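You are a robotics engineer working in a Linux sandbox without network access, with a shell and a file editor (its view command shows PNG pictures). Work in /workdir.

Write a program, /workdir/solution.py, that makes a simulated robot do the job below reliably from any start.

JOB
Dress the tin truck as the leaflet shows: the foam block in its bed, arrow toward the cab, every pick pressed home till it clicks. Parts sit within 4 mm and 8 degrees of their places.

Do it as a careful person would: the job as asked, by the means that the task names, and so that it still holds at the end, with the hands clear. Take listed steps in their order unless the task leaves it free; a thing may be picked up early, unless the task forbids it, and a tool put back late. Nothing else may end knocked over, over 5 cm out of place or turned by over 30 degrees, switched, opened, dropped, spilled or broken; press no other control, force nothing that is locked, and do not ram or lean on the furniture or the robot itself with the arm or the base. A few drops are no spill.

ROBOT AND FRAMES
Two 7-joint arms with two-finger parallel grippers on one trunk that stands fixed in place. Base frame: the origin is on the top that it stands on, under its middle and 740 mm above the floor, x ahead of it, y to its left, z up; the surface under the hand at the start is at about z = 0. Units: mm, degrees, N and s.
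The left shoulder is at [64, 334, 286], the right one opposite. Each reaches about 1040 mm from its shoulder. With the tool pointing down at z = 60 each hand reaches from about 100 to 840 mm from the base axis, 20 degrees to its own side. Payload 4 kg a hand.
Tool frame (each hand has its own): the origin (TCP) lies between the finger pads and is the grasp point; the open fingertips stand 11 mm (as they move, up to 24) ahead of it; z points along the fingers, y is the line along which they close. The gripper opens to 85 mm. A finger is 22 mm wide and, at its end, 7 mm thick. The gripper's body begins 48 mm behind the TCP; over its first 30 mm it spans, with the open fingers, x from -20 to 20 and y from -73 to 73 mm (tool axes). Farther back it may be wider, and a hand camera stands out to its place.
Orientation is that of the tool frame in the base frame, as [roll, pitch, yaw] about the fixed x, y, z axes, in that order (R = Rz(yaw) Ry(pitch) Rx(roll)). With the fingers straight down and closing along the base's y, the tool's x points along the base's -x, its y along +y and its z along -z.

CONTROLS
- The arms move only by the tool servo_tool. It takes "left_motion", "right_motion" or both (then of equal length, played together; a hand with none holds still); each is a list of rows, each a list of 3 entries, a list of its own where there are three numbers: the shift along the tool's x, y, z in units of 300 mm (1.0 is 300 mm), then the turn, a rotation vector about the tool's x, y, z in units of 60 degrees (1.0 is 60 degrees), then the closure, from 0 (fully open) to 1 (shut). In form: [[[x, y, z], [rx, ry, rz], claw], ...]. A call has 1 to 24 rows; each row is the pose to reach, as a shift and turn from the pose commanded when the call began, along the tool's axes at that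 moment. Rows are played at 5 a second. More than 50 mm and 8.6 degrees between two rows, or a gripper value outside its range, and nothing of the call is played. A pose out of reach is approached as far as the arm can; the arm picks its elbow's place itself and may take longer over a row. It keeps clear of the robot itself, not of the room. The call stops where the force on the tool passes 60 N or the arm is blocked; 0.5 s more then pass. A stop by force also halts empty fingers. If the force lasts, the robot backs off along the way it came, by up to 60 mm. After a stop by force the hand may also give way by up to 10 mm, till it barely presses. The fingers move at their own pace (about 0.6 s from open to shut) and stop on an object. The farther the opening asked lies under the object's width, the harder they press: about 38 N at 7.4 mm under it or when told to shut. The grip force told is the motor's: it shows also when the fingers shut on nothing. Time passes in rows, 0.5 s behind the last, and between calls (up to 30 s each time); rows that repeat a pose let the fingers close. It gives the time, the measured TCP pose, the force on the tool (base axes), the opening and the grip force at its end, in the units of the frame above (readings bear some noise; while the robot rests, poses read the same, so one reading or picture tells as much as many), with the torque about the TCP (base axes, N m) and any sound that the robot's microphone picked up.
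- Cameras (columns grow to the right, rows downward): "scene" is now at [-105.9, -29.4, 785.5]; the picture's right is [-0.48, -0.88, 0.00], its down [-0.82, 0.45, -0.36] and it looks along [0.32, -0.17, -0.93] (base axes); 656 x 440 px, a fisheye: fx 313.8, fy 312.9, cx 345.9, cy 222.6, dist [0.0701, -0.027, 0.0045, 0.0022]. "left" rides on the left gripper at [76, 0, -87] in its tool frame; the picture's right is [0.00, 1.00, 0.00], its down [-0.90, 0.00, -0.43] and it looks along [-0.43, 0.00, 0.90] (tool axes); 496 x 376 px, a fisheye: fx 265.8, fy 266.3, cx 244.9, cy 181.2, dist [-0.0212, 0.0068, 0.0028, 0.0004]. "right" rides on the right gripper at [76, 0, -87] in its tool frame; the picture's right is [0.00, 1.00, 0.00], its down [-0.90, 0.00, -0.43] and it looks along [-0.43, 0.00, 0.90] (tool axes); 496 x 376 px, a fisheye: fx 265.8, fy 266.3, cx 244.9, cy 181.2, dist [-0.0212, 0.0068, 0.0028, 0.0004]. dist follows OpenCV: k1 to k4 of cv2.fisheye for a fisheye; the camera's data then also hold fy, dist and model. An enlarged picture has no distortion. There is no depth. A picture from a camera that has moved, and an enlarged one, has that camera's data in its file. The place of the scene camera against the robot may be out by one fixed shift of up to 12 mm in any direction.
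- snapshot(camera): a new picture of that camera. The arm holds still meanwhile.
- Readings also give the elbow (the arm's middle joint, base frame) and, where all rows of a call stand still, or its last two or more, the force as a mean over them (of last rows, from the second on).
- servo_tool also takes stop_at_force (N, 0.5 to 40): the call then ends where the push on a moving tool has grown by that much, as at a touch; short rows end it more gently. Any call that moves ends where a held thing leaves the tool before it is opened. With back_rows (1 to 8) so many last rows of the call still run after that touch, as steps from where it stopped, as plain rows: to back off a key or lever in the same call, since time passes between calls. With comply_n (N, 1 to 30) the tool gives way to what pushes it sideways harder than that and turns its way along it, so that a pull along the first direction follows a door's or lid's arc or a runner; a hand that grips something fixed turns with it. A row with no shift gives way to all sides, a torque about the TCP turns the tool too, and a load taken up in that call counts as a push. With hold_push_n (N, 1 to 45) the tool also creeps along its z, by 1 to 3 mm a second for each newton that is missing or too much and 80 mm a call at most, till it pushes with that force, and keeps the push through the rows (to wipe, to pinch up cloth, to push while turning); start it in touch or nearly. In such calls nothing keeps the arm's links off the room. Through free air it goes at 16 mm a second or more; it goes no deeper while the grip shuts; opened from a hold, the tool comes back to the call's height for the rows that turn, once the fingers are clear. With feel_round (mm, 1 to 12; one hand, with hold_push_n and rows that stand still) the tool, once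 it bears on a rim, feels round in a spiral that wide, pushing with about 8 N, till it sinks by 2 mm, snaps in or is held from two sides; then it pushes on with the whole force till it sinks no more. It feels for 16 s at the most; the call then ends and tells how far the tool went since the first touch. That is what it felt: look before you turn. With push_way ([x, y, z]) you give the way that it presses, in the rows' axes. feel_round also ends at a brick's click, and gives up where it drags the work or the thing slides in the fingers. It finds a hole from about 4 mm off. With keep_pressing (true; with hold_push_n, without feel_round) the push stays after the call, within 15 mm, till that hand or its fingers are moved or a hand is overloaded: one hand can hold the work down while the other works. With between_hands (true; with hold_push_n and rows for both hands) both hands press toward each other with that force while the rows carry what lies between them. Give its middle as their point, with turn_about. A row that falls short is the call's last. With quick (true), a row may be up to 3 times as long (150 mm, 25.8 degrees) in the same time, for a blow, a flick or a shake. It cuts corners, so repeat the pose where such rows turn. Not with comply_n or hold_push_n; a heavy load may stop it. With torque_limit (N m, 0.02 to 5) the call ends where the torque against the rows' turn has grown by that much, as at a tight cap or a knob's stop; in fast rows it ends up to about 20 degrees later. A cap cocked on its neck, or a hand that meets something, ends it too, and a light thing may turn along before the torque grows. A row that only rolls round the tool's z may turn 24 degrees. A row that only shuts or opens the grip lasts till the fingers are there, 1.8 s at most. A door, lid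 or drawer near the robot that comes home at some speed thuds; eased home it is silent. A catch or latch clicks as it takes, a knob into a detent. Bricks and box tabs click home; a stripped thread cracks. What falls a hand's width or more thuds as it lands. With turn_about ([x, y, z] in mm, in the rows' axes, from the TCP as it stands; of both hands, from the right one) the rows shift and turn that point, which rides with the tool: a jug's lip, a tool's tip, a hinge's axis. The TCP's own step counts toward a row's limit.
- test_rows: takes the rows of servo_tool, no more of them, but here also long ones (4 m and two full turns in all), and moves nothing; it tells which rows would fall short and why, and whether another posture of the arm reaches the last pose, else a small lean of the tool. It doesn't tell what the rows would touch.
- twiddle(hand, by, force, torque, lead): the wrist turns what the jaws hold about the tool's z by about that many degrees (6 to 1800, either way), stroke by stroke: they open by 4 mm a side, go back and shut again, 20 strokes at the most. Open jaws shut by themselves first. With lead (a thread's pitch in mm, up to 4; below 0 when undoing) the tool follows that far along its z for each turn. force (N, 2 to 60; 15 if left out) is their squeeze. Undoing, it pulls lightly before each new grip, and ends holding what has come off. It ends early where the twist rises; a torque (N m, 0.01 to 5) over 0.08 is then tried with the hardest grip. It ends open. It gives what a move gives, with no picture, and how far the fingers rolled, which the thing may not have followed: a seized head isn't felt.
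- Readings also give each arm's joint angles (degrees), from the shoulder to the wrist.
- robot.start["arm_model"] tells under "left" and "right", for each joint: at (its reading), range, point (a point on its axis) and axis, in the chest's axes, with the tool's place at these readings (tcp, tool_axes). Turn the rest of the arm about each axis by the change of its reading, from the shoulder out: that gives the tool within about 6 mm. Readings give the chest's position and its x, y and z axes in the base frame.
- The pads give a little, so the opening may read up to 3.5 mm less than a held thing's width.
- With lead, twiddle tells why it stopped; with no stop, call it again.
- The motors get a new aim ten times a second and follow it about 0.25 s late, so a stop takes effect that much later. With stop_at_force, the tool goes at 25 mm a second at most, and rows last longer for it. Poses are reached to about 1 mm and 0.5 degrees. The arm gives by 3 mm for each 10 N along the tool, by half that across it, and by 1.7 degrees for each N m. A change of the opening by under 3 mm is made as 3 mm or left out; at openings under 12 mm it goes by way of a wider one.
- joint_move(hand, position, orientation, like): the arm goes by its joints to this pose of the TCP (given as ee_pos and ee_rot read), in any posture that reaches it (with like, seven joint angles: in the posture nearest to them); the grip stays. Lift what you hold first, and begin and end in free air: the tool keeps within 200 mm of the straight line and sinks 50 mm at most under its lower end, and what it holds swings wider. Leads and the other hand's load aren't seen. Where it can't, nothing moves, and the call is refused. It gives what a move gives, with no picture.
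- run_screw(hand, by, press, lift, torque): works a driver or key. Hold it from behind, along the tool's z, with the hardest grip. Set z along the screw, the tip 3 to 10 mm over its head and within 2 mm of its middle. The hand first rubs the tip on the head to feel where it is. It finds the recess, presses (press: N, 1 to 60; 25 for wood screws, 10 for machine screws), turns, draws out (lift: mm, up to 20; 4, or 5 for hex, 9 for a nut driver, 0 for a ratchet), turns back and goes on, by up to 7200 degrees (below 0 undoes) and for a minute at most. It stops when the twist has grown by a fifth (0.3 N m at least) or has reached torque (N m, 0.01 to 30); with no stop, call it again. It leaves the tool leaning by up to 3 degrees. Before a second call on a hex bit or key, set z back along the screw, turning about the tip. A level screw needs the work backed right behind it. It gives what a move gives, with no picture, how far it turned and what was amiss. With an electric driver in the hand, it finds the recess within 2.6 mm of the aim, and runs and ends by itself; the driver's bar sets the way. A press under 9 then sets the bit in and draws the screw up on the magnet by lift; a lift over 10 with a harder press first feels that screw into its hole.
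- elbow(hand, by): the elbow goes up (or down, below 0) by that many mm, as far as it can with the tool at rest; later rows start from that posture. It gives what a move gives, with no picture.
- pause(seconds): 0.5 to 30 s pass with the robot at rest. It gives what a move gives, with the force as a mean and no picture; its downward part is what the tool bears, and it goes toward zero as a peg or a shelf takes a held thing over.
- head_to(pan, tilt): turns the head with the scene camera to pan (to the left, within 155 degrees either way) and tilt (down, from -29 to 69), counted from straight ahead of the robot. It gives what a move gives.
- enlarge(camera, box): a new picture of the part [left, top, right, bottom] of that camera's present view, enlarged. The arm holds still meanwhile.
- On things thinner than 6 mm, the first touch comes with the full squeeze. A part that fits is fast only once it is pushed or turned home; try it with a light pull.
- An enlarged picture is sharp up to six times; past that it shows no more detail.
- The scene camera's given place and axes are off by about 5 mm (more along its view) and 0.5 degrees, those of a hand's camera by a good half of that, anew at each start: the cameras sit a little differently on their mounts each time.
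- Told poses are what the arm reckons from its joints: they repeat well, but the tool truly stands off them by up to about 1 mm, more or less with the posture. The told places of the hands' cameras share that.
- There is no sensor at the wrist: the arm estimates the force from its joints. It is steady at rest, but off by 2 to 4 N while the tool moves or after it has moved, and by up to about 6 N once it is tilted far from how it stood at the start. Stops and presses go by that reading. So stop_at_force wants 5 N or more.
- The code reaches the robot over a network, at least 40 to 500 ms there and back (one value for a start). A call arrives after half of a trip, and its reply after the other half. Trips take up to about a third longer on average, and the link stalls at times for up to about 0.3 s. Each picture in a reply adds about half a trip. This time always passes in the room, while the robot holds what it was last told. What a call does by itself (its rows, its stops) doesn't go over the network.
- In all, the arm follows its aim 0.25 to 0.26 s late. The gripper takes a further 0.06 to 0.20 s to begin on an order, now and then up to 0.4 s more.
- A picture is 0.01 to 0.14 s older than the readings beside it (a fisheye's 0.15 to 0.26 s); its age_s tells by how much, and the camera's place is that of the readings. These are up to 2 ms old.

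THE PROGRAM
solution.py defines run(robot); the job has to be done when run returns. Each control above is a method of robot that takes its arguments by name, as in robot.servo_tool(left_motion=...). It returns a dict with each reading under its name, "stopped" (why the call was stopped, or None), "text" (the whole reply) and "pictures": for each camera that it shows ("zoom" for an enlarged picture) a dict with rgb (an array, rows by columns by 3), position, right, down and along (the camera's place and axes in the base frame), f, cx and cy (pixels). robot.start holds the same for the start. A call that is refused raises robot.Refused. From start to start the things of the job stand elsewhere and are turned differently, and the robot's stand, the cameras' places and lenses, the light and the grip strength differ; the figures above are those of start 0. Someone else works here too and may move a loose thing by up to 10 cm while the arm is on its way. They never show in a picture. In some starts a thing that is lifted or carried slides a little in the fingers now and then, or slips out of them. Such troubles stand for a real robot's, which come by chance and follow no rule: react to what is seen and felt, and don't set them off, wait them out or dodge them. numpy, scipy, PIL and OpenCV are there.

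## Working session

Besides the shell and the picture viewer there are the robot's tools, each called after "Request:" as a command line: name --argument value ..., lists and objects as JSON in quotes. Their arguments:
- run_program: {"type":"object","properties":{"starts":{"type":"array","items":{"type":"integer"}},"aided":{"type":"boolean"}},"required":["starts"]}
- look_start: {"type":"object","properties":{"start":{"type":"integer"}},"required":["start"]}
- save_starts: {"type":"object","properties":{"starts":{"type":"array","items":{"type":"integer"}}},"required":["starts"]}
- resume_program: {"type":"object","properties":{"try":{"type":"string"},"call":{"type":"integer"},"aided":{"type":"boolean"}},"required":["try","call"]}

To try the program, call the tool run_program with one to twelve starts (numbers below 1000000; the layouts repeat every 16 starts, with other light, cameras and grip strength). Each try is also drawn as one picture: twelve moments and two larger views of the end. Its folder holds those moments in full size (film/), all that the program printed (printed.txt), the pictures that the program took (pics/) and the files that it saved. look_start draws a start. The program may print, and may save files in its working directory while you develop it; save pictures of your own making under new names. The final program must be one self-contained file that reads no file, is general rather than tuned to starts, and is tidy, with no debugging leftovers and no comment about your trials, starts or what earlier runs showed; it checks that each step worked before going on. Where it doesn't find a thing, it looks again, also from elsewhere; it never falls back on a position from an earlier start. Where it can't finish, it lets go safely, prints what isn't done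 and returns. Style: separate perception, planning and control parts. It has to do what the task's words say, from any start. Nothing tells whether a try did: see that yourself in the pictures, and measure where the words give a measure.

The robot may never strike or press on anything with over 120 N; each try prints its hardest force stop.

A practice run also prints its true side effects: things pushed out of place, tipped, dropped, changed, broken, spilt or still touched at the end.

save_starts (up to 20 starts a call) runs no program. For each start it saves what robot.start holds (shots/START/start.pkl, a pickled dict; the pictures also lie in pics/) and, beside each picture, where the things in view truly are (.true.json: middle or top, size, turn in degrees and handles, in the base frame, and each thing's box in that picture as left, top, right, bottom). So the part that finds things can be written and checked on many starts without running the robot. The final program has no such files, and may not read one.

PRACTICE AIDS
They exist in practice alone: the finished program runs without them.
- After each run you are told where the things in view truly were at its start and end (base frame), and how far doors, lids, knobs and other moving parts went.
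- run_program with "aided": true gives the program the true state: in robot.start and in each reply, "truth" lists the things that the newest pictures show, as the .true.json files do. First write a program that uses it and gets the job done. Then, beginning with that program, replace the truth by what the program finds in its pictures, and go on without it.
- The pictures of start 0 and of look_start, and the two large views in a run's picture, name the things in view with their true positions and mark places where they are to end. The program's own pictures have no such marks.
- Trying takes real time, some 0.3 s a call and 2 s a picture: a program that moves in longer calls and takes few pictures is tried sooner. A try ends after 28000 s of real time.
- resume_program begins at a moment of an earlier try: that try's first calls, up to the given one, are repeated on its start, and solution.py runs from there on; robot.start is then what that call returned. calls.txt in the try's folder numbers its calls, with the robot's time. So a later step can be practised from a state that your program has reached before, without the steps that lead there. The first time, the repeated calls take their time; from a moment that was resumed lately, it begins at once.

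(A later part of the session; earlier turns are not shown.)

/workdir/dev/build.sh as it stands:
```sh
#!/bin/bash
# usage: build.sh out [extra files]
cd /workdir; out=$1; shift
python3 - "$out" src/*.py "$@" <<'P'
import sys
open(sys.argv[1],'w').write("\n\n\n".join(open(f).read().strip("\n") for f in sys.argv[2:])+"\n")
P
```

Request:
run_program --starts '[100,101,102,103,104,105,106,107,108,109]'

```text
start 100: the program ran to its end; ended at 1451 s after 713 calls; force stops 0; side effects: none; picture: runs/037_start100/film.png
truly, at the start (base frame, mm): bare tin truck middle [295.0, -143.0, 124.0], turned 90.0 degrees; floral foam block middle [426.0, -489.0, 56.0], turned 85.0 degrees; orange blossom pick middle [543.0, -27.0, 23.0], turned -84.0 degrees; orange blossom pick middle [560.0, -129.0, 23.0], turned -139.0 degrees; purple blossom pick middle [150.0, -561.0, 23.0], turned -118.0 degrees; purple blossom pick middle [317.0, 153.0, 23.0], turned 80.0 degrees; yellow blossom pick middle [555.0, -254.0, 23.0], turned 42.0 degrees; short red leaf pick middle [416.0, -656.0, 6.0], turned 28.0 degrees; short red leaf pick middle [471.0, 179.0, 6.0], turned -83.0 degrees; tall green leaf pick middle [206.0, -686.0, 6.0], turned -96.0 degrees; tall green leaf pick middle [431.0, -329.0, 6.0], turned 88.0 degrees; pink pumpkin pick middle [258.0, -721.0, 27.0], turned 101.0 degrees; cream pumpkin pick middle [551.0, -391.0, 26.0], turned 122.0 degrees; black sign pick middle [247.0, -550.0, 69.0], turned 90.0 degrees; long pick rack middle [460.0, -100.0, 17.0], turned 90.0 degrees; bare truck front wheels middle [295.0, -10.0, 40.0], turned to -0.0 degrees (shut 0.0, open 360.0)
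truly, at the end (base frame, mm): bare tin truck middle [295.0, -145.0, 124.0], turned 90.0 degrees; floral foam block middle [296.0, -277.0, 102.0], turned 90.0 degrees; orange blossom pick middle [250.0, -299.0, 138.0], turned 4.0 degrees; orange blossom pick middle [341.0, -248.0, 138.0], turned -135.0 degrees; purple blossom pick middle [340.0, -300.0, 138.0], turned 63.0 degrees; purple blossom pick middle [251.0, -247.0, 138.0], turned 103.0 degrees; yellow blossom pick middle [295.0, -345.0, 138.0], turned 178.0 degrees; short red leaf pick middle [338.0, -343.0, 175.0], turned 90.0 degrees; short red leaf pick middle [252.0, -343.0, 175.0], turned -91.0 degrees; tall green leaf pick middle [251.0, -208.0, 196.0], turned -89.0 degrees; tall green leaf pick middle [341.0, -209.0, 196.0], turned 89.0 degrees; pink pumpkin pick middle [296.0, -227.0, 176.0], turned -87.0 degrees; cream pumpkin pick middle [295.0, -291.0, 173.0], turned 25.0 degrees; black sign pick middle [284.0, -260.0, 193.0], turned 91.0 degrees; square pick rack middle [285.0, -549.0, 17.0], turned 90.0 degrees
truly, parts that move: bare truck front wheels turns from 0 (shut) to 360 (open) degrees: -0 at the start, -5.8 to 0.4 on the way, -3.9 at the end; bare truck rear wheels turns from 0 (shut) to 360 (open) degrees: -0 at the start, -7.6 to 2 on the way, -4 at the end

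start 101: the program ran to its end; ended at 2068 s after 835 calls; force stops 0; side effects: none; picture: runs/037_start101/film.png
truly, at the start (base frame, mm): bare tin truck middle [247.0, -160.0, 124.0], turned 90.0 degrees; floral foam block middle [508.0, -574.0, 56.0], turned -4.0 degrees; orange blossom pick middle [380.0, -394.0, 23.0], turned -2.0 degrees; orange blossom pick middle [579.0, -113.0, 23.0], turned 62.0 degrees; purple blossom pick middle [544.0, -359.0, 23.0], turned -171.0 degrees; purple blossom pick middle [481.0, 239.0, 23.0], turned -41.0 degrees; yellow blossom pick middle [567.0, -224.0, 23.0], turned 115.0 degrees; short red leaf pick middle [245.0, -755.0, 6.0], turned -52.0 degrees; short red leaf pick middle [329.0, 122.0, 6.0], turned 101.0 degrees; tall green leaf pick middle [210.0, -535.0, 6.0], turned 164.0 degrees; tall green leaf pick middle [595.0, -426.0, 5.0], turned 58.0 degrees; pink pumpkin pick middle [372.0, -550.0, 51.0], turned 90.0 degrees; cream pumpkin pick middle [597.0, 59.0, 26.0], turned -5.0 degrees; black sign pick middle [297.0, -550.0, 69.0], turned 90.0 degrees; bare truck rear wheels middle [248.0, -302.0, 40.0], turned to -0.0 degrees (shut 0.0, open 360.0); square pick rack middle [335.0, -550.0, 17.0], turned 90.0 degrees
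truly, at the end (base frame, mm): bare tin truck middle [252.0, -200.0, 124.0], turned 92.0 degrees; floral foam block middle [257.0, -331.0, 102.0], turned 92.0 degrees; orange blossom pick middle [213.0, -354.0, 138.0], turned -137.0 degrees; orange blossom pick middle [301.0, -300.0, 138.0], turned -148.0 degrees; purple blossom pick middle [303.0, -358.0, 146.0], turned 176.0 degrees; purple blossom pick middle [211.0, -302.0, 138.0], turned 76.0 degrees; yellow blossom pick middle [259.0, -399.0, 138.0], turned -28.0 degrees; short red leaf pick middle [302.0, -396.0, 175.0], turned -89.0 degrees; short red leaf pick middle [216.0, -398.0, 175.0], turned -87.0 degrees; tall green leaf pick middle [300.0, -261.0, 196.0], turned 91.0 degrees; tall green leaf pick middle [210.0, -263.0, 196.0], turned 92.0 degrees; pink pumpkin pick middle [256.0, -281.0, 176.0], turned -37.0 degrees; cream pumpkin pick middle [258.0, -345.0, 173.0], turned 172.0 degrees; black sign pick middle [245.0, -314.0, 193.0], turned 92.0 degrees; square pick rack middle [334.0, -550.0, 17.0], turned 90.0 degrees; truck leaflet middle [34.0, -621.0, 133.0], turned 90.0 degrees
truly, parts that move: bare truck rear wheels turns from 0 (shut) to 360 (open) degrees: -0 at the start, -57.2 to 2.3 on the way, -56.2 at the end; bare truck front wheels turns from 0 (shut) to 360 (open) degrees: -0 at the start, -56.2 to 0.2 on the way, -55.2 at the end
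setback: the left arm did not get to its goal

start 102: the program ran to its end; ended at 1578 s after 797 calls; force stops 0; side effects: none; picture: runs/037_start102/film.png
truly, at the start (base frame, mm): bare tin truck middle [345.0, -102.0, 124.0], turned 91.0 degrees; floral foam block middle [529.0, -515.0, 56.0], turned -67.0 degrees; orange blossom pick middle [509.0, -359.0, 23.0], turned -70.0 degrees; orange blossom pick middle [584.0, -104.0, 23.0], turned 88.0 degrees; purple blossom pick middle [221.0, -550.0, 23.0], turned 179.0 degrees; purple blossom pick middle [586.0, -248.0, 23.0], turned 56.0 degrees; yellow blossom pick middle [492.0, -202.0, 41.0], turned 89.0 degrees; short red leaf pick middle [239.0, -676.0, 6.0], turned 34.0 degrees; short red leaf pick middle [520.0, 241.0, 6.0], turned -39.0 degrees; tall green leaf pick middle [404.0, -643.0, 6.0], turned -14.0 degrees; tall green leaf pick middle [245.0, -423.0, 6.0], turned -48.0 degrees; pink pumpkin pick middle [380.0, -366.0, 27.0], turned -171.0 degrees; cream pumpkin pick middle [607.0, 1.0, 26.0], turned 132.0 degrees; black sign pick middle [308.0, -511.0, 69.0], turned 91.0 degrees; long pick rack middle [494.0, -89.0, 17.0], turned 89.0 degrees; bare truck front wheels middle [342.0, 30.0, 40.0], turned to -0.0 degrees (shut 0.0, open 360.0)
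truly, at the end (base frame, mm): bare tin truck middle [345.0, -103.0, 124.0], turned 91.0 degrees; floral foam block middle [350.0, -233.0, 102.0], turned 91.0 degrees; orange blossom pick middle [394.0, -202.0, 138.0], turned -42.0 degrees; orange blossom pick middle [305.0, -256.0, 138.0], turned 76.0 degrees; purple blossom pick middle [304.0, -204.0, 138.0], turned 167.0 degrees; purple blossom pick middle [395.0, -254.0, 138.0], turned 64.0 degrees; yellow blossom pick middle [351.0, -301.0, 138.0], turned 52.0 degrees; short red leaf pick middle [394.0, -298.0, 175.0], turned 94.0 degrees; short red leaf pick middle [308.0, -300.0, 175.0], turned 92.0 degrees; tall green leaf pick middle [393.0, -163.0, 196.0], turned -88.0 degrees; tall green leaf pick middle [303.0, -165.0, 196.0], turned -88.0 degrees; pink pumpkin pick middle [348.0, -183.0, 176.0], turned -32.0 degrees; cream pumpkin pick middle [350.0, -247.0, 173.0], turned -57.0 degrees; black sign pick middle [337.0, -217.0, 193.0], turned 91.0 degrees; square pick rack middle [345.0, -510.0, 17.0], turned 91.0 degrees; truck leaflet middle [38.0, -626.0, 133.0], turned 90.0 degrees
truly, parts that move: bare truck front wheels turns from 0 (shut) to 360 (open) degrees: -0 at the start, -4.7 to 3.3 on the way, -0.7 at the end; bare truck rear wheels turns from 0 (shut) to 360 (open) degrees: -0 at the start, -6.9 to 4.3 on the way, -0.8 at the end
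setback: no free way for the left arm
setback: no free way for the left arm
setback: no free way for the left arm

start 103: the program ran to its end; ended at 1474 s after 783 calls; force stops 0; side effects: none; picture: runs/037_start103/film.png
truly, at the start (base frame, mm): bare tin truck middle [245.0, -142.0, 124.0], turned 90.0 degrees; floral foam block middle [447.0, -495.0, 56.0], turned 93.0 degrees; orange blossom pick middle [406.0, -263.0, 41.0], turned 92.0 degrees; orange blossom pick middle [495.0, -181.0, 23.0], turned 32.0 degrees; purple blossom pick middle [338.0, -891.0, 33.0], turned 155.0 degrees; purple blossom pick middle [486.0, 17.0, 23.0], turned 11.0 degrees; yellow blossom pick middle [278.0, -402.0, 23.0], turned 95.0 degrees; short red leaf pick middle [397.0, -342.0, 6.0], turned 46.0 degrees; short red leaf pick middle [415.0, 152.0, 6.0], turned 66.0 degrees; tall green leaf pick middle [382.0, -676.0, 6.0], turned -5.0 degrees; tall green leaf pick middle [487.0, -305.0, 6.0], turned -158.0 degrees; pink pumpkin pick middle [151.0, -715.0, 27.0], turned -89.0 degrees; cream pumpkin pick middle [451.0, -104.0, 24.0], turned 50.0 degrees; black sign pick middle [197.0, -550.0, 69.0], turned 90.0 degrees; square pick rack middle [235.0, -550.0, 17.0], turned 90.0 degrees; long pick rack middle [400.0, -76.0, 17.0], turned 92.0 degrees
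truly, at the end (base frame, mm): bare tin truck middle [245.0, -148.0, 124.0], turned 90.0 degrees; floral foam block middle [246.0, -279.0, 102.0], turned 90.0 degrees; orange blossom pick middle [201.0, -301.0, 138.0], turned 90.0 degrees; orange blossom pick middle [291.0, -249.0, 138.0], turned -150.0 degrees; purple blossom pick middle [201.0, -249.0, 138.0], turned 165.0 degrees; purple blossom pick middle [291.0, -301.0, 138.0], turned 142.0 degrees; yellow blossom pick middle [246.0, -347.0, 138.0], turned -46.0 degrees; short red leaf pick middle [289.0, -345.0, 175.0], turned -90.0 degrees; short red leaf pick middle [203.0, -345.0, 175.0], turned -88.0 degrees; tall green leaf pick middle [291.0, -210.0, 196.0], turned -90.0 degrees; tall green leaf pick middle [201.0, -210.0, 196.0], turned -90.0 degrees; pink pumpkin pick middle [246.0, -229.0, 176.0], turned -151.0 degrees; cream pumpkin pick middle [246.0, -293.0, 173.0], turned 22.0 degrees; black sign pick middle [234.0, -262.0, 193.0], turned -89.0 degrees; square pick rack middle [235.0, -550.0, 17.0], turned 90.0 degrees
truly, parts that move: bare truck rear wheels turns from 0 (shut) to 360 (open) degrees: -0 at the start, -10.3 to 3.1 on the way, -7.7 at the end; bare truck front wheels turns from 0 (shut) to 360 (open) degrees: -0 at the start, -10.3 to 3.1 on the way, -7.7 at the end
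setback: the grip does not suit the hole

start 104: the program ran to its end; ended at 1778 s after 806 calls; force stops 0; side effects: none; picture: runs/037_start104/film.png
truly, at the start (base frame, mm): bare tin truck middle [245.0, -142.0, 124.0], turned 90.0 degrees; floral foam block middle [440.0, -533.0, 56.0], turned 73.0 degrees; orange blossom pick middle [493.0, -333.0, 23.0], turned 95.0 degrees; orange blossom pick middle [251.0, 144.0, 23.0], turned 9.0 degrees; purple blossom pick middle [421.0, -356.0, 23.0], turned 25.0 degrees; purple blossom pick middle [504.0, -142.0, 23.0], turned -61.0 degrees; yellow blossom pick middle [507.0, -239.0, 23.0], turned -154.0 degrees; short red leaf pick middle [206.0, -398.0, 6.0], turned 58.0 degrees; short red leaf pick middle [375.0, -60.0, 32.0], turned -146.0 degrees; tall green leaf pick middle [163.0, -733.0, 6.0], turned -147.0 degrees; tall green leaf pick middle [321.0, -705.0, 6.0], turned 83.0 degrees; pink pumpkin pick middle [103.0, -534.0, 27.0], turned -136.0 degrees; cream pumpkin pick middle [410.0, -138.0, 49.0], turned 90.0 degrees; black sign pick middle [212.0, -541.0, 69.0], turned 82.0 degrees; square pick rack middle [249.0, -546.0, 17.0], turned 82.0 degrees; long pick rack middle [410.0, -100.0, 17.0], turned 90.0 degrees
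truly, at the end (base frame, mm): bare tin truck middle [245.0, -135.0, 124.0], turned 90.0 degrees; floral foam block middle [246.0, -264.0, 102.0], turned 90.0 degrees; orange blossom pick middle [291.0, -234.0, 138.0], turned 73.0 degrees; orange blossom pick middle [201.0, -286.0, 138.0], turned 120.0 degrees; purple blossom pick middle [291.0, -286.0, 138.0], turned 173.0 degrees; purple blossom pick middle [201.0, -234.0, 138.0], turned -140.0 degrees; yellow blossom pick middle [246.0, -332.0, 138.0], turned 57.0 degrees; short red leaf pick middle [289.0, -330.0, 175.0], turned -90.0 degrees; short red leaf pick middle [203.0, -330.0, 175.0], turned 92.0 degrees; tall green leaf pick middle [201.0, -195.0, 196.0], turned 90.0 degrees; tall green leaf pick middle [291.0, -195.0, 196.0], turned -89.0 degrees; pink pumpkin pick middle [246.0, -214.0, 176.0], turned -43.0 degrees; cream pumpkin pick middle [246.0, -278.0, 173.0], turned 149.0 degrees; black sign pick middle [234.0, -247.0, 193.0], turned -90.0 degrees; square pick rack middle [249.0, -546.0, 17.0], turned 82.0 degrees
truly, parts that move: bare truck rear wheels turns from 0 (shut) to 360 (open) degrees: -0 at the start, -3.7 to 75.1 on the way, 10.4 at the end; bare truck front wheels turns from 0 (shut) to 360 (open) degrees: -0 at the start, -3.7 to 74.9 on the way, 10.5 at the end
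setback: the yellow blossom has slipped out of the fingers
setback: the cream pumpkin is not where it was seen

start 105: the program ran to its end; ended at 1669 s after 834 calls; force stops 0; side effects: none; picture: runs/037_start105/film.png
truly, at the start (base frame, mm): bare tin truck middle [345.0, -142.0, 124.0], turned 90.0 degrees; floral foam block middle [537.0, -540.0, 56.0], turned 160.0 degrees; orange blossom pick middle [585.0, -76.0, 23.0], turned 169.0 degrees; orange blossom pick middle [578.0, 129.0, 23.0], turned -118.0 degrees; purple blossom pick middle [244.0, -589.0, 23.0], turned -96.0 degrees; purple blossom pick middle [435.0, 203.0, 23.0], turned 116.0 degrees; yellow blossom pick middle [530.0, -398.0, 23.0], turned 108.0 degrees; short red leaf pick middle [476.0, -746.0, 6.0], turned -97.0 degrees; short red leaf pick middle [585.0, 28.0, 6.0], turned -159.0 degrees; tall green leaf pick middle [253.0, -162.0, 6.0], turned -35.0 degrees; tall green leaf pick middle [366.0, -373.0, 89.0], turned 16.0 degrees; pink pumpkin pick middle [295.0, -690.0, 27.0], turned 137.0 degrees; cream pumpkin pick middle [597.0, -167.0, 26.0], turned -51.0 degrees; black sign pick middle [313.0, -504.0, 69.0], turned 92.0 degrees; bare truck rear wheels middle [345.0, -285.0, 40.0], turned to 0.0 degrees (shut 0.0, open 360.0); square pick rack middle [350.0, -503.0, 17.0], turned 92.0 degrees
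truly, at the end (base frame, mm): bare tin truck middle [345.0, -160.0, 124.0], turned 90.0 degrees; floral foam block middle [345.0, -291.0, 102.0], turned 90.0 degrees; orange blossom pick middle [390.0, -261.0, 138.0], turned -167.0 degrees; orange blossom pick middle [300.0, -313.0, 138.0], turned 123.0 degrees; purple blossom pick middle [390.0, -313.0, 138.0], turned 5.0 degrees; purple blossom pick middle [300.0, -261.0, 138.0], turned -149.0 degrees; yellow blossom pick middle [345.0, -359.0, 138.0], turned 40.0 degrees; short red leaf pick middle [302.0, -357.0, 175.0], turned 93.0 degrees; short red leaf pick middle [388.0, -357.0, 175.0], turned 91.0 degrees; tall green leaf pick middle [391.0, -222.0, 196.0], turned 89.0 degrees; tall green leaf pick middle [301.0, -222.0, 196.0], turned -89.0 degrees; pink pumpkin pick middle [345.0, -241.0, 176.0], turned -97.0 degrees; cream pumpkin pick middle [345.0, -305.0, 173.0], turned 58.0 degrees; black sign pick middle [333.0, -274.0, 193.0], turned 90.0 degrees; truck leaflet middle [75.0, -643.0, 133.0], turned 92.0 degrees; square pick rack middle [351.0, -503.0, 17.0], turned 92.0 degrees
truly, parts that move: bare truck rear wheels turns from 0 (shut) to 360 (open) degrees: 0 at the start, -25.4 to 20.7 on the way, -25.4 at the end; bare truck front wheels turns from 0 (shut) to 360 (open) degrees: 0 at the start, -25.3 to 20.8 on the way, -25.3 at the end
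setback: the yellow blossom is no longer where it was

start 106: the program ran to its end; ended at 1482 s after 784 calls; force stops 0; side effects: none; picture: runs/037_start106/film.png
truly, at the start (base frame, mm): bare tin truck middle [345.0, -143.0, 124.0], turned 90.0 degrees; floral foam block middle [536.0, -519.0, 56.0], turned 103.0 degrees; orange blossom pick middle [622.0, -203.0, 23.0], turned -87.0 degrees; orange blossom pick middle [487.0, 202.0, 23.0], turned 99.0 degrees; purple blossom pick middle [189.0, -396.0, 23.0], turned -146.0 degrees; purple blossom pick middle [564.0, -165.0, 23.0], turned 87.0 degrees; yellow blossom pick middle [550.0, -366.0, 23.0], turned -35.0 degrees; short red leaf pick middle [198.0, -716.0, 6.0], turned 143.0 degrees; short red leaf pick middle [447.0, -94.0, 53.0], turned 36.0 degrees; tall green leaf pick middle [364.0, -745.0, 6.0], turned 50.0 degrees; tall green leaf pick middle [442.0, -693.0, 6.0], turned 115.0 degrees; pink pumpkin pick middle [357.0, -413.0, 33.0], turned 85.0 degrees; cream pumpkin pick middle [574.0, -28.0, 27.0], turned -39.0 degrees; black sign pick middle [297.0, -550.0, 69.0], turned 90.0 degrees; long pick rack middle [510.0, -100.0, 17.0], turned 90.0 degrees; bare truck front wheels middle [345.0, -10.0, 40.0], turned to 0.0 degrees (shut 0.0, open 360.0)
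truly, at the end (base frame, mm): bare tin truck middle [345.0, -150.0, 124.0], turned 90.0 degrees; floral foam block middle [345.0, -281.0, 102.0], turned 91.0 degrees; orange blossom pick middle [390.0, -250.0, 138.0], turned -104.0 degrees; orange blossom pick middle [301.0, -303.0, 138.0], turned 127.0 degrees; purple blossom pick middle [300.0, -251.0, 138.0], turned 147.0 degrees; purple blossom pick middle [391.0, -302.0, 138.0], turned -69.0 degrees; yellow blossom pick middle [346.0, -349.0, 138.0], turned -37.0 degrees; short red leaf pick middle [389.0, -346.0, 175.0], turned 92.0 degrees; short red leaf pick middle [303.0, -347.0, 175.0], turned -89.0 degrees; tall green leaf pick middle [389.0, -211.0, 196.0], turned -89.0 degrees; tall green leaf pick middle [299.0, -212.0, 196.0], turned -89.0 degrees; pink pumpkin pick middle [345.0, -231.0, 176.0], turned -30.0 degrees; cream pumpkin pick middle [345.0, -295.0, 173.0], turned 152.0 degrees; black sign pick middle [333.0, -264.0, 193.0], turned 90.0 degrees; square pick rack middle [335.0, -550.0, 17.0], turned 90.0 degrees; truck leaflet middle [55.0, -665.0, 133.0], turned 88.0 degrees
truly, parts that move: bare truck front wheels turns from 0 (shut) to 360 (open) degrees: 0 at the start, -12.4 to 1.7 on the way, -11.3 at the end; bare truck rear wheels turns from 0 (shut) to 360 (open) degrees: 0 at the start, -12.4 to 2.1 on the way, -11.3 at the end

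start 107: the program ran to its end; ended at 1629 s after 845 calls; force stops 0; side effects: none; picture: runs/037_start107/film.png
truly, at the start (base frame, mm): bare tin truck middle [295.0, -93.0, 124.0], turned 90.0 degrees; floral foam block middle [488.0, -568.0, 56.0], turned -95.0 degrees; orange blossom pick middle [558.0, -71.0, 23.0], turned 149.0 degrees; orange blossom pick middle [446.0, 276.0, 23.0], turned -162.0 degrees; purple blossom pick middle [549.0, -317.0, 23.0], turned 64.0 degrees; purple blossom pick middle [558.0, -175.0, 23.0], turned 166.0 degrees; yellow blossom pick middle [494.0, -25.0, 41.0], turned 82.0 degrees; short red leaf pick middle [381.0, -585.0, 6.0], turned 173.0 degrees; short red leaf pick middle [387.0, 254.0, 6.0], turned 83.0 degrees; tall green leaf pick middle [413.0, -344.0, 6.0], turned -39.0 degrees; tall green leaf pick middle [237.0, -647.0, 6.0], turned 71.0 degrees; pink pumpkin pick middle [158.0, -399.0, 23.0], turned -15.0 degrees; cream pumpkin pick middle [529.0, 81.0, 26.0], turned -150.0 degrees; black sign pick middle [211.0, -456.0, 69.0], turned 92.0 degrees; bare truck front wheels middle [295.0, 40.0, 40.0], turned to -0.0 degrees (shut 0.0, open 360.0); bare truck rear wheels middle [295.0, -235.0, 40.0], turned to -0.0 degrees (shut 0.0, open 360.0)
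truly, at the end (base frame, mm): bare tin truck middle [295.0, -99.0, 124.0], turned 90.0 degrees; floral foam block middle [294.0, -228.0, 102.0], turned 89.0 degrees; orange blossom pick middle [249.0, -250.0, 138.0], turned 79.0 degrees; orange blossom pick middle [340.0, -199.0, 138.0], turned 88.0 degrees; purple blossom pick middle [339.0, -251.0, 138.0], turned 56.0 degrees; purple blossom pick middle [250.0, -198.0, 138.0], turned 99.0 degrees; yellow blossom pick middle [294.0, -296.0, 138.0], turned 27.0 degrees; short red leaf pick middle [337.0, -295.0, 175.0], turned 91.0 degrees; short red leaf pick middle [251.0, -294.0, 175.0], turned 89.0 degrees; tall green leaf pick middle [340.0, -160.0, 196.0], turned -91.0 degrees; tall green leaf pick middle [250.0, -159.0, 196.0], turned -90.0 degrees; pink pumpkin pick middle [295.0, -178.0, 176.0], turned -58.0 degrees; cream pumpkin pick middle [294.0, -242.0, 173.0], turned -82.0 degrees; black sign pick middle [283.0, -211.0, 193.0], turned 89.0 degrees
truly, parts that move: bare truck front wheels turns from 0 (shut) to 360 (open) degrees: -0 at the start, -10.2 to 5.7 on the way, -9.5 at the end; bare truck rear wheels turns from 0 (shut) to 360 (open) degrees: -0 at the start, -10.2 to 5.7 on the way, -9.6 at the end
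setback: the orange blossom has slipped out of the fingers
setback: the orange blossom is no longer where it was
setback: the red leaf missed its hole
setback: the sign is not where it was seen

start 108: the program ran to its end; ended at 1575 s after 723 calls; force stops 0; side effects: none; picture: runs/037_start108/film.png
truly, at the start (base frame, mm): bare tin truck middle [245.0, -143.0, 124.0], turned 90.0 degrees; floral foam block middle [374.0, -508.0, 56.0], turned 94.0 degrees; orange blossom pick middle [362.0, -405.0, 32.0], turned 175.0 degrees; orange blossom pick middle [511.0, -175.0, 23.0], turned -179.0 degrees; purple blossom pick middle [337.0, -649.0, 23.0], turned -147.0 degrees; purple blossom pick middle [402.0, 161.0, 23.0], turned 90.0 degrees; yellow blossom pick middle [483.0, -364.0, 23.0], turned 97.0 degrees; short red leaf pick middle [115.0, -539.0, 6.0], turned 173.0 degrees; short red leaf pick middle [411.0, 230.0, 6.0], turned 84.0 degrees; tall green leaf pick middle [194.0, -707.0, 6.0], turned 40.0 degrees; tall green leaf pick middle [376.0, -384.0, 6.0], turned -101.0 degrees; pink pumpkin pick middle [189.0, -443.0, 51.0], turned 102.0 degrees; cream pumpkin pick middle [526.0, -78.0, 31.0], turned 18.0 degrees; black sign pick middle [197.0, -550.0, 69.0], turned 90.0 degrees; long pick rack middle [410.0, -100.0, 17.0], turned 90.0 degrees; square pick rack middle [235.0, -550.0, 17.0], turned 90.0 degrees
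truly, at the end (base frame, mm): bare tin truck middle [245.0, -147.0, 124.0], turned 90.0 degrees; floral foam block middle [245.0, -278.0, 102.0], turned 90.0 degrees; orange blossom pick middle [290.0, -248.0, 138.0], turned 30.0 degrees; orange blossom pick middle [200.0, -300.0, 138.0], turned 149.0 degrees; purple blossom pick middle [290.0, -300.0, 138.0], turned -55.0 degrees; purple blossom pick middle [200.0, -248.0, 138.0], turned 111.0 degrees; yellow blossom pick middle [245.0, -346.0, 138.0], turned -64.0 degrees; short red leaf pick middle [288.0, -344.0, 175.0], turned 91.0 degrees; short red leaf pick middle [202.0, -344.0, 175.0], turned 89.0 degrees; tall green leaf pick middle [290.0, -209.0, 196.0], turned 90.0 degrees; tall green leaf pick middle [200.0, -209.0, 196.0], turned -89.0 degrees; pink pumpkin pick middle [245.0, -228.0, 176.0], turned 53.0 degrees; cream pumpkin pick middle [245.0, -292.0, 173.0], turned -61.0 degrees; black sign pick middle [233.0, -261.0, 193.0], turned -90.0 degrees; square pick rack middle [235.0, -550.0, 17.0], turned 90.0 degrees
truly, parts that move: bare truck rear wheels turns from 0 (shut) to 360 (open) degrees: -0 at the start, -8.2 to 1.3 on the way, -5.9 at the end; bare truck front wheels turns from 0 (shut) to 360 (open) degrees: -0 at the start, -8.1 to 0.9 on the way, -5.9 at the end

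start 109: the program ran to its end; ended at 1848 s after 898 calls; force stops 0; side effects: none; picture: runs/037_start109/film.png
truly, at the start (base frame, mm): bare tin truck middle [295.0, -93.0, 124.0], turned 90.0 degrees; floral foam block middle [420.0, -421.0, 56.0], turned -89.0 degrees; orange blossom pick middle [271.0, -361.0, 23.0], turned -161.0 degrees; orange blossom pick middle [370.0, 221.0, 23.0], turned 59.0 degrees; purple blossom pick middle [541.0, -382.0, 23.0], turned -20.0 degrees; purple blossom pick middle [550.0, 102.0, 23.0], turned -152.0 degrees; yellow blossom pick middle [526.0, -253.0, 23.0], turned -121.0 degrees; short red leaf pick middle [422.0, -605.0, 6.0], turned 97.0 degrees; short red leaf pick middle [440.0, 54.0, 78.0], turned 47.0 degrees; tall green leaf pick middle [18.0, -149.0, 6.0], turned 44.0 degrees; tall green leaf pick middle [228.0, -670.0, 6.0], turned -104.0 degrees; pink pumpkin pick middle [154.0, -629.0, 27.0], turned -119.0 degrees; cream pumpkin pick middle [510.0, -52.0, 26.0], turned 145.0 degrees; black sign pick middle [247.0, -500.0, 69.0], turned 90.0 degrees; bare truck front wheels middle [295.0, 40.0, 40.0], turned to -0.0 degrees (shut 0.0, open 360.0); bare truck rear wheels middle [295.0, -235.0, 40.0], turned to -0.0 degrees (shut 0.0, open 360.0)
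truly, at the end (base frame, mm): bare tin truck middle [294.0, -71.0, 124.0], turned 89.0 degrees; floral foam block middle [293.0, -200.0, 102.0], turned 90.0 degrees; orange blossom pick middle [338.0, -170.0, 138.0], turned 36.0 degrees; orange blossom pick middle [248.0, -222.0, 138.0], turned -52.0 degrees; purple blossom pick middle [338.0, -222.0, 138.0], turned 56.0 degrees; purple blossom pick middle [248.0, -170.0, 138.0], turned -164.0 degrees; yellow blossom pick middle [293.0, -268.0, 138.0], turned 86.0 degrees; short red leaf pick middle [250.0, -266.0, 175.0], turned -91.0 degrees; short red leaf pick middle [336.0, -266.0, 175.0], turned 91.0 degrees; tall green leaf pick middle [338.0, -131.0, 196.0], turned -88.0 degrees; tall green leaf pick middle [248.0, -131.0, 196.0], turned -90.0 degrees; pink pumpkin pick middle [293.0, -150.0, 176.0], turned -140.0 degrees; cream pumpkin pick middle [293.0, -214.0, 173.0], turned 150.0 degrees; black sign pick middle [281.0, -183.0, 193.0], turned 91.0 degrees; square pick rack middle [285.0, -500.0, 17.0], turned 90.0 degrees
truly, parts that move: bare truck front wheels turns from 0 (shut) to 360 (open) degrees: -0 at the start, -2.1 to 71.4 on the way, 32 at the end; bare truck rear wheels turns from 0 (shut) to 360 (open) degrees: -0 at the start, -3.7 to 73.1 on the way, 31.3 at the end
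setback: the orange blossom has slipped out of the fingers
setback: the red leaf has slipped out of the fingers
setback: the green leaf did not click
setback: the green leaf has slipped out of the fingers
```

```bash
cd /workdir; ls runs/037_start101 | head; ls runs/037_start101/pics | wc -l; head -5 runs/037_start101/calls.txt | cut -c1-400; wc runs/037_start101/calls.txt; cat runs/037_start101/printed.txt
```

```text
calls.txt
film
film.png
pics
printed.txt
solution.py
324
1 2.7 s joint_move
2 7.7 s joint_move
3 10.0 s joint_move
4 10.5 s snapshot
5 11.5 s enlarge
  835  3340 19034 runs/037_start101/calls.txt
setback: the left arm did not get to its goal
```

View /workdir/runs/037_start101/film.png

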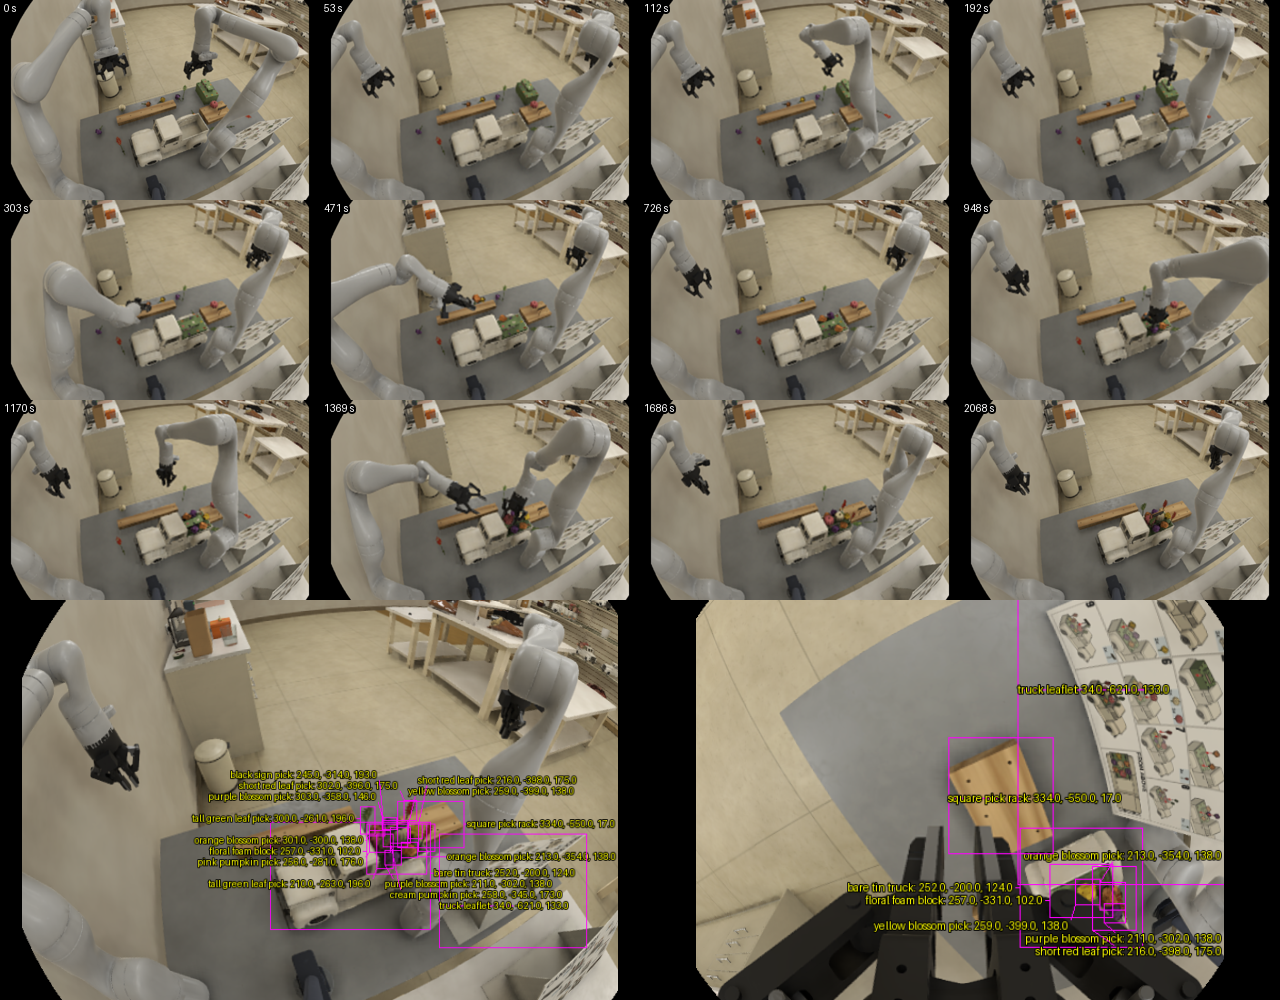

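```bash
cd /workdir; cat src/76_planting.py
```

```text
# =============================================================================
# The job: planting the picks
# =============================================================================

FEELING_OFFSETS = [(0, 0), (2.5, 0), (-2.5, 0), (0, 2.5), (0, -2.5)]
AWKWARD = 8.0       # a taking that costs more is worth making room for
ARM_GIVE = 0.3      # mm for each newton along the tool


class Planter:
    """Fetches picks and presses them into the foam."""

    def __init__(self, arms, scene, pilot, lookout, shifter):
        self.arms, self.scene, self.pilot, self.lookout, self.shifter = arms, scene, pilot, lookout, shifter
        self.handler = Handler(arms, scene, pilot, lookout)
        self.tried = []    # for the present hole: the spots of the picks that were gone for
        self.grasped = []  # and the tool poses at which they were grasped
        self.goes = 0      # with the pick that is in the hand

    def begin(self):
        self.tried, self.grasped, self.pilot.used = [], [], []

    def choose_pick(self, kind):
        if not any(pick.kind is kind for pick in self.scene.loose):
            self.lookout.search([kind])
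        picks = [pick for pick in self.scene.loose if pick.kind is kind]
        if not picks:
            raise Setback(f"no {kind.name} is to be found")
        pick = min(picks, key=lambda pick: sum(np.linalg.norm(pick.middle - spot) < 40 for spot in self.tried)
                   - pick.score)
        self.tried.append(pick.middle)
        return pick

    def best_taking(self, scene, pick, index):
        """The best way to take a pick for its hole in some scene; None if there is none."""
        world = scene.lacking(pick).world()
        options = takings(world, pick)
        for option in options:
            tool = pick.frame @ option.grip.tool
            option.cost += 5 * sum(np.dot(apart(tool, earlier), (1, 0.6)) < 15 for earlier in self.grasped)
        relay = Relay(world, pick.kind, scene.hole(index), self.arms.postures())
        return relay.best(sorted(options, key=lambda option: option.cost))[0]

    def make_room(self, pick, index, taking):
        """Move something if that makes a pick much easier to take; tells whether it did."""
        def cost_in(scene, step=0 * Z):
            option = self.best_taking(scene.lacking(pick), replace(pick, frame=shift(step) @ pick.frame), index)
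            return np.inf if option is None else option.cost

        plans = [(cost_in(self.scene.rolled(distance)) + 0.03 * abs(distance), self.shifter.roll, distance)
                 for distance in ROLL_DISTANCES if self.shifter.may_roll(distance)]
        plans += [(cost_in(self.scene.pushed("long rack", step)) + 1, self.shifter.shove, step)
                  for step in self.shifter.shoves(pick)]
        plans += [(cost_in(self.scene, step) + 2, functools.partial(self.shifter.drag, pick), step)
                  for step in self.shifter.drags(pick)]
        plans += [(cost_in(self.scene.lacking(other)) + 2, self.lay_aside, other) for other in self.scene.loose
                  if other is not pick and ball_room(other.balls, pick.balls) < 60]
        for cost, action, subject in sorted(plans, key=lambda plan: plan[0])[:3]:
            if cost < (np.inf if taking is None else taking.cost - 3):
                with contextlib.suppress(NoWay):
                    action(subject)
                    return True
        return False

    def lay_aside(self, pick):
        pick, pictures = self.lookout.examine(pick)
        options = takings(self.scene.lacking(pick).world(), pick)
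        if not options:
            raise NoWay(f"no way to take the {pick.kind.name}")
        self.handler.take(pick, options[0], pictures)
        self.handler.put_down()

    def fetch(self, pick, pictures, index):
        """Take up a pick in a grip that leads to its hole."""
        taking = self.best_taking(self.scene, pick, index)
        for _ in range(2):
            if taking is not None and taking.cost < AWKWARD or not self.make_room(pick, index, taking):
                break
            pick, pictures = self.lookout.examine(pick)
            taking = self.best_taking(self.scene, pick, index)
        if taking is None:
            raise NoWay(f"no way to bring the {pick.kind.name} to its hole")
        self.grasped.append(pick.frame @ taking.grip.tool)
        self.handler.take(pick, taking, pictures)

    def regrip(self, index):
        """Pass the pick on until a hand holds it in a grip that suits the hole."""
        handler = self.handler
        for _ in range(4):
            relay = Relay(self.scene.world(), handler.kind, self.scene.hole(index), self.arms.postures())
            taking, following = relay.best([Taking(handler.hand, handler.grip, None, 0.0)])
            if taking is None:
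                break
            if not following:
                return
            handler.hand_over(following[0])
        handler.put_down()
        raise Setback("the grip does not lead to the hole")

    def insertion(self, index):
        hand, kind, grip = self.handler.hand, self.handler.kind, self.handler.grip
        way = best_insertion(self.scene.world(), hand, kind, grip, self.scene.hole(index), self.arms.joints(hand))
        if way is None:
            raise NoWay("the grip does not suit the hole")
        return way

    def plan_showing(self, frame):
        """Where to hold the pick near its insertion so that both cameras see it, and the space needed from there."""
        scene, handler, plans = self.scene, self.handler, []
        tools, costs = showing_poses(scene.world(), scene.table, handler.kind, handler.grip, frame)
        for _ in range(8):
            goal, cost = self.pilot.choose(handler.hand, tools, costs, margin=12)
            if goal is None or len(plans) == 3:
                break
            needed = self.pilot.sweep(handler.hand, between(goal, frame @ handler.grip.tool, (0, 0.5, 1)))
            view, view_cost = handler.best_view(goal, needed)
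            if view is not None:
                plans.append((cost + view_cost, goal, needed))
            costs = np.where(apart(tools, goal)[0] < 70, np.inf, costs)
        if not plans:
            raise NoWay("no room over the hole")
        return min(plans, key=lambda plan: plan[0])[1:]

    def show(self, index):
        """Hold the pick near its hole as it will go in, under both cameras; tells whether they see the foam's rings."""
        handler, hand, frame = self.handler, self.handler.hand, self.insertion(index).frame
        goal, needed = self.plan_showing(frame)
        self.pilot.go(hand, goal, [frame @ handler.grip.tool])
        handler.check_hold()
        handler.watch(needed)
        return self.lookout.follow_foam(hand) or self.lookout.follow_foam(OTHER[hand])

    def aim(self, index):
        """Measure both the hole and the pick in the hand."""
        if not self.show(index):
            self.lookout.look_at_foam([OTHER[self.handler.hand]])
            self.show(index)
        self.handler.measure()

    def insert(self, index):
        """Feel the stem into its hole; gives the insertion."""
        arms, way = self.arms, self.insertion(index)
        hand, kind, grip = self.handler.hand, self.handler.kind, self.handler.grip

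        def tool(depth, aside=(0, 0)):
            return way.frame @ shift((*aside, kind.foot - depth)) @ grip.tool

        self.pilot.go(hand, tool(-50), [tool(kind.foot)])
        if arms.slide(hand, tool(-12), row_mm=12, stop_at_force=12):
            arms.slide(hand, shift(40 * Z) @ arms.tool(hand), row_mm=15)
            self.lookout.look_at_foam([OTHER[hand]])
            raise Setback(f"the {kind.name} met something over its hole")
        clear = -5
        for aside in FEELING_OFFSETS:
            arms.slide(hand, tool(clear, aside), row_mm=4, stop_at_force=8)
            self.handler.check_hold()
            if not arms.slide(hand, tool(9, aside), row_mm=0.8, stop_at_force=5):
                if kind.flat and self.lookout.foam_has_left(hand):    # it has swivelled and pushed the truck away
                    break
                arms.slide(hand, tool(min(kind.foot - way.short, kind.foot - 7), aside), row_mm=2, stop_at_force=8)
                self.handler.check_hold()
                return replace(way, frame=way.frame @ shift((*aside, 0)))
            clear = min(clear, tool(0)[2, 3] - arms.tool(hand)[2, 3] - 5)
            arms.slide(hand, tool(clear - 1, aside), row_mm=6)
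        arms.slide(hand, tool(-50), row_mm=15)
        self.shifter.follow_roll([OTHER[hand]])
        raise Setback(f"the {kind.name} missed its hole")

    def push_home(self, hand, home):
        """Push down to the tool pose `home`, harder and harder; tells whether the pick clicked or is all the way in."""
        arms, rest = self.arms, self.arms.force(hand)[2]
        arms.slide(hand, shift(-2.5 * Z) @ home, row_mm=2, stop_at_force=22)
        for _ in range(9):
            if arms.has_heard("snap") or arms.force(hand)[2] - rest > 31:
                break
            arms.slide(hand, shift(-1.5 * Z) @ arms.tool(hand))
        push, short = arms.force(hand)[2] - rest, arms.tool(hand)[2, 3] - home[2, 3]
        arms.slide(hand, shift(ARM_GIVE * max(push - 2, 0) * Z) @ arms.tool(hand))
        return arms.has_heard("snap") or push > 31 and abs(short) < 1.5

    def press_flat(self, index, way):
        """Push a leaf or the sign home in the grip, and use the hold to set the foam in the middle of the bed."""
        arms, handler, hand = self.arms, self.handler, self.handler.hand
        if not self.push_home(hand, way.frame @ handler.grip.tool):
            handler.check_hold()
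            arms.slide(hand, shift(75 * Z) @ arms.tool(hand), row_mm=3, stop_at_force=12)
            self.shifter.follow_roll([OTHER[hand]])
            raise Setback(f"the {handler.kind.name} did not click")
        bed = self.scene.bed()
        astray = (place(inverse(bed), handler.held().frame[:3, 3]) - HOLES[index])[1]
        if 1.2 < abs(astray) < BED_PLAY + 2:
            arms.slide(hand, shift(-astray * bed[:3, 1]) @ arms.tool(hand), row_mm=1, stop_at_force=6)
            self.scene.frames["foam"] = shift(-astray * bed[:3, 1]) @ self.scene.frames["foam"]
        handler.let_go()

    def press_round(self, pick, index):
        """Press with the fingertips on the head of a round pick that stands in its hole."""
        tools, costs, gap = pressing_poses(pick.kind, self.scene.hole(index))
        world = self.scene.lacking(pick).world()
        choices = {hand: best_pose(world, hand, self.arms.joints(hand), tools, costs, hand_balls(gap), 3)
                   for hand in HANDS}
        hand = min(HANDS, key=lambda hand: choices[hand][1])
        home, short = choices[hand][0], pick.frame[2, 3] - self.scene.hole(index)[2, 3]
        if home is None:
            raise NoWay(f"no room to press the {pick.kind.name}")
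        self.pilot.go(hand, shift(50 * Z) @ home, [home])
        self.arms.set_gap(hand, gap)
        self.arms.slide(hand, shift((max(short, 8) + 4) * Z) @ home, row_mm=12, stop_at_force=12)
        clicked = self.push_home(hand, home)
        self.arms.slide(hand, shift(50 * Z) @ home)
        if not clicked:
            raise Setback(f"the {pick.kind.name} did not click")
        self.scene.loose.remove(pick)

    def stands_in(self, pick, index):
        local = inverse(self.scene.hole(index)) @ pick.frame
        return np.hypot(*local[:2, 3]) < 6 and local[2, 3] < 19 and pick.standing

    def plant(self, index):
        """One go at a hole, from whatever state the last one left."""
        kind, handler = LEAFLET[index][0], self.handler
        self.goes += 1
        if handler.kind is kind and self.goes <= 3:
            handler.check_hold()
        elif handler.kind is not None:
            handler.put_down()
        self.arms.sounds.clear()
        if handler.kind is None:
            self.goes = 1
            standing = [pick for pick in self.scene.loose if pick.kind is kind and self.stands_in(pick, index)]
            pick, pictures = self.lookout.examine(standing[0] if standing else self.choose_pick(kind))
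            if self.stands_in(pick, index) and not kind.flat:
                return self.press_round(pick, index)
            self.fetch(pick, pictures, index)
        self.regrip(index)
        self.aim(index)
        self.arms.sounds.clear()
        way = self.insert(index)
        if kind.flat:
            return self.press_flat(index, way)
        handler.let_go()
        self.scene.loose.append(Pick(kind, shift(max(way.short, 5) * Z) @ way.frame))
        self.press_round(self.scene.loose[-1], index)
```

```bash
cd /workdir; dev/build.sh solution.py dev/trace.py; ls runs/037_start101/pics | head -20; cat runs/037_start101/pics/005*.json | head -40
```

```text
000_left.json
000_left.png
000_right.json
000_right.png
000_scene.json
000_scene.png
005_left.json
005_left.png
006_zoom.json
006_zoom.png
009_left.json
009_left.png
010_zoom.json
010_zoom.png
014_left.json
014_left.png
015_zoom.json
015_zoom.png
028_right.json
028_right.png
{"position": [500.2, -80.4, 510.2], "right": [-0.8672, -0.4979, 0.0018], "down": [-0.4829, 0.8419, 0.2407], "along": [-0.1214, 0.2078, -0.9706], "f": 265.8, "cx": 244.9, "cy": 181.2, "fy": 266.3, "dist": [-0.0212, 0.0068, 0.0028, 0.0004], "model": "fisheye", "age_s": 0.231}
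```

Request:
run_program --starts '[101,102]' --aided true

```text
start 101: the program ran to its end; ended at 2016 s after 834 calls; force stops 0; side effects: none; picture: runs/038_start101/film.png
truly, at the start (base frame, mm): bare tin truck middle [247.0, -160.0, 124.0], turned 90.0 degrees; floral foam block middle [508.0, -574.0, 56.0], turned -4.0 degrees; orange blossom pick middle [380.0, -394.0, 23.0], turned -2.0 degrees; orange blossom pick middle [579.0, -113.0, 23.0], turned 62.0 degrees; purple blossom pick middle [544.0, -359.0, 23.0], turned -171.0 degrees; purple blossom pick middle [481.0, 239.0, 23.0], turned -41.0 degrees; yellow blossom pick middle [567.0, -224.0, 23.0], turned 115.0 degrees; short red leaf pick middle [245.0, -755.0, 6.0], turned -52.0 degrees; short red leaf pick middle [329.0, 122.0, 6.0], turned 101.0 degrees; tall green leaf pick middle [210.0, -535.0, 6.0], turned 164.0 degrees; tall green leaf pick middle [595.0, -426.0, 5.0], turned 58.0 degrees; pink pumpkin pick middle [372.0, -550.0, 51.0], turned 90.0 degrees; cream pumpkin pick middle [597.0, 59.0, 26.0], turned -5.0 degrees; black sign pick middle [297.0, -550.0, 69.0], turned 90.0 degrees; bare truck rear wheels middle [248.0, -302.0, 40.0], turned to -0.0 degrees (shut 0.0, open 360.0); square pick rack middle [335.0, -550.0, 17.0], turned 90.0 degrees
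truly, at the end (base frame, mm): bare tin truck middle [247.0, -176.0, 124.0], turned 90.0 degrees; floral foam block middle [249.0, -307.0, 102.0], turned 90.0 degrees; orange blossom pick middle [204.0, -329.0, 138.0], turned -83.0 degrees; orange blossom pick middle [294.0, -277.0, 138.0], turned -150.0 degrees; purple blossom pick middle [294.0, -329.0, 138.0], turned -63.0 degrees; purple blossom pick middle [204.0, -277.0, 138.0], turned 74.0 degrees; yellow blossom pick middle [249.0, -375.0, 138.0], turned -37.0 degrees; short red leaf pick middle [292.0, -373.0, 175.0], turned 88.0 degrees; short red leaf pick middle [206.0, -373.0, 175.0], turned -89.0 degrees; tall green leaf pick middle [294.0, -238.0, 196.0], turned -90.0 degrees; tall green leaf pick middle [204.0, -238.0, 196.0], turned -90.0 degrees; pink pumpkin pick middle [249.0, -257.0, 176.0], turned 53.0 degrees; cream pumpkin pick middle [249.0, -321.0, 173.0], turned 126.0 degrees; black sign pick middle [237.0, -290.0, 193.0], turned -90.0 degrees; square pick rack middle [334.0, -550.0, 17.0], turned 90.0 degrees; truck leaflet middle [34.0, -621.0, 133.0], turned 90.0 degrees
truly, parts that move: bare truck rear wheels turns from 0 (shut) to 360 (open) degrees: -0 at the start, -32.5 to 0.7 on the way, -22.8 at the end; bare truck front wheels turns from 0 (shut) to 360 (open) degrees: -0 at the start, -32.5 to -0 on the way, -22.8 at the end
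544 setback: the purple blossom is no longer where it was
657 setback: the left arm did not get to its goal
1842 setback: the green leaf did not click
home 12 t 2016 cpu 153 mem 355 pics 160

start 102: the program ran to its end; ended at 1571 s after 813 calls; force stops 0; side effects: none; picture: runs/038_start102/film.png
truly, at the start (base frame, mm): bare tin truck middle [345.0, -102.0, 124.0], turned 91.0 degrees; floral foam block middle [529.0, -515.0, 56.0], turned -67.0 degrees; orange blossom pick middle [509.0, -359.0, 23.0], turned -70.0 degrees; orange blossom pick middle [584.0, -104.0, 23.0], turned 88.0 degrees; purple blossom pick middle [221.0, -550.0, 23.0], turned 179.0 degrees; purple blossom pick middle [586.0, -248.0, 23.0], turned 56.0 degrees; yellow blossom pick middle [492.0, -202.0, 41.0], turned 89.0 degrees; short red leaf pick middle [239.0, -676.0, 6.0], turned 34.0 degrees; short red leaf pick middle [520.0, 241.0, 6.0], turned -39.0 degrees; tall green leaf pick middle [404.0, -643.0, 6.0], turned -14.0 degrees; tall green leaf pick middle [245.0, -423.0, 6.0], turned -48.0 degrees; pink pumpkin pick middle [380.0, -366.0, 27.0], turned -171.0 degrees; cream pumpkin pick middle [607.0, 1.0, 26.0], turned 132.0 degrees; black sign pick middle [308.0, -511.0, 69.0], turned 91.0 degrees; long pick rack middle [494.0, -89.0, 17.0], turned 89.0 degrees; bare truck front wheels middle [342.0, 30.0, 40.0], turned to -0.0 degrees (shut 0.0, open 360.0)
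truly, at the end (base frame, mm): bare tin truck middle [344.0, -104.0, 124.0], turned 91.0 degrees; floral foam block middle [347.0, -234.0, 102.0], turned 90.0 degrees; orange blossom pick middle [392.0, -204.0, 138.0], turned -43.0 degrees; orange blossom pick middle [303.0, -257.0, 138.0], turned 75.0 degrees; purple blossom pick middle [302.0, -205.0, 138.0], turned 162.0 degrees; purple blossom pick middle [393.0, -256.0, 138.0], turned 66.0 degrees; yellow blossom pick middle [348.0, -302.0, 138.0], turned 102.0 degrees; short red leaf pick middle [391.0, -300.0, 175.0], turned -90.0 degrees; short red leaf pick middle [305.0, -301.0, 175.0], turned 90.0 degrees; tall green leaf pick middle [392.0, -165.0, 196.0], turned 90.0 degrees; tall green leaf pick middle [302.0, -166.0, 196.0], turned -90.0 degrees; pink pumpkin pick middle [347.0, -184.0, 176.0], turned 137.0 degrees; cream pumpkin pick middle [348.0, -248.0, 173.0], turned 39.0 degrees; black sign pick middle [335.0, -218.0, 193.0], turned 92.0 degrees; square pick rack middle [344.0, -510.0, 17.0], turned 91.0 degrees; truck leaflet middle [38.0, -626.0, 133.0], turned 90.0 degrees
truly, parts that move: bare truck front wheels turns from 0 (shut) to 360 (open) degrees: -0 at the start, -4.8 to 0.3 on the way, -2.9 at the end; bare truck rear wheels turns from 0 (shut) to 360 (open) degrees: -0 at the start, -7.6 to 0.9 on the way, -3.3 at the end
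1159 setback: no free way for the left arm
1302 setback: no free way for the left arm
1442 setback: the green leaf missed its hole
home 12 t 1570 cpu 158 mem 361 pics 147
```

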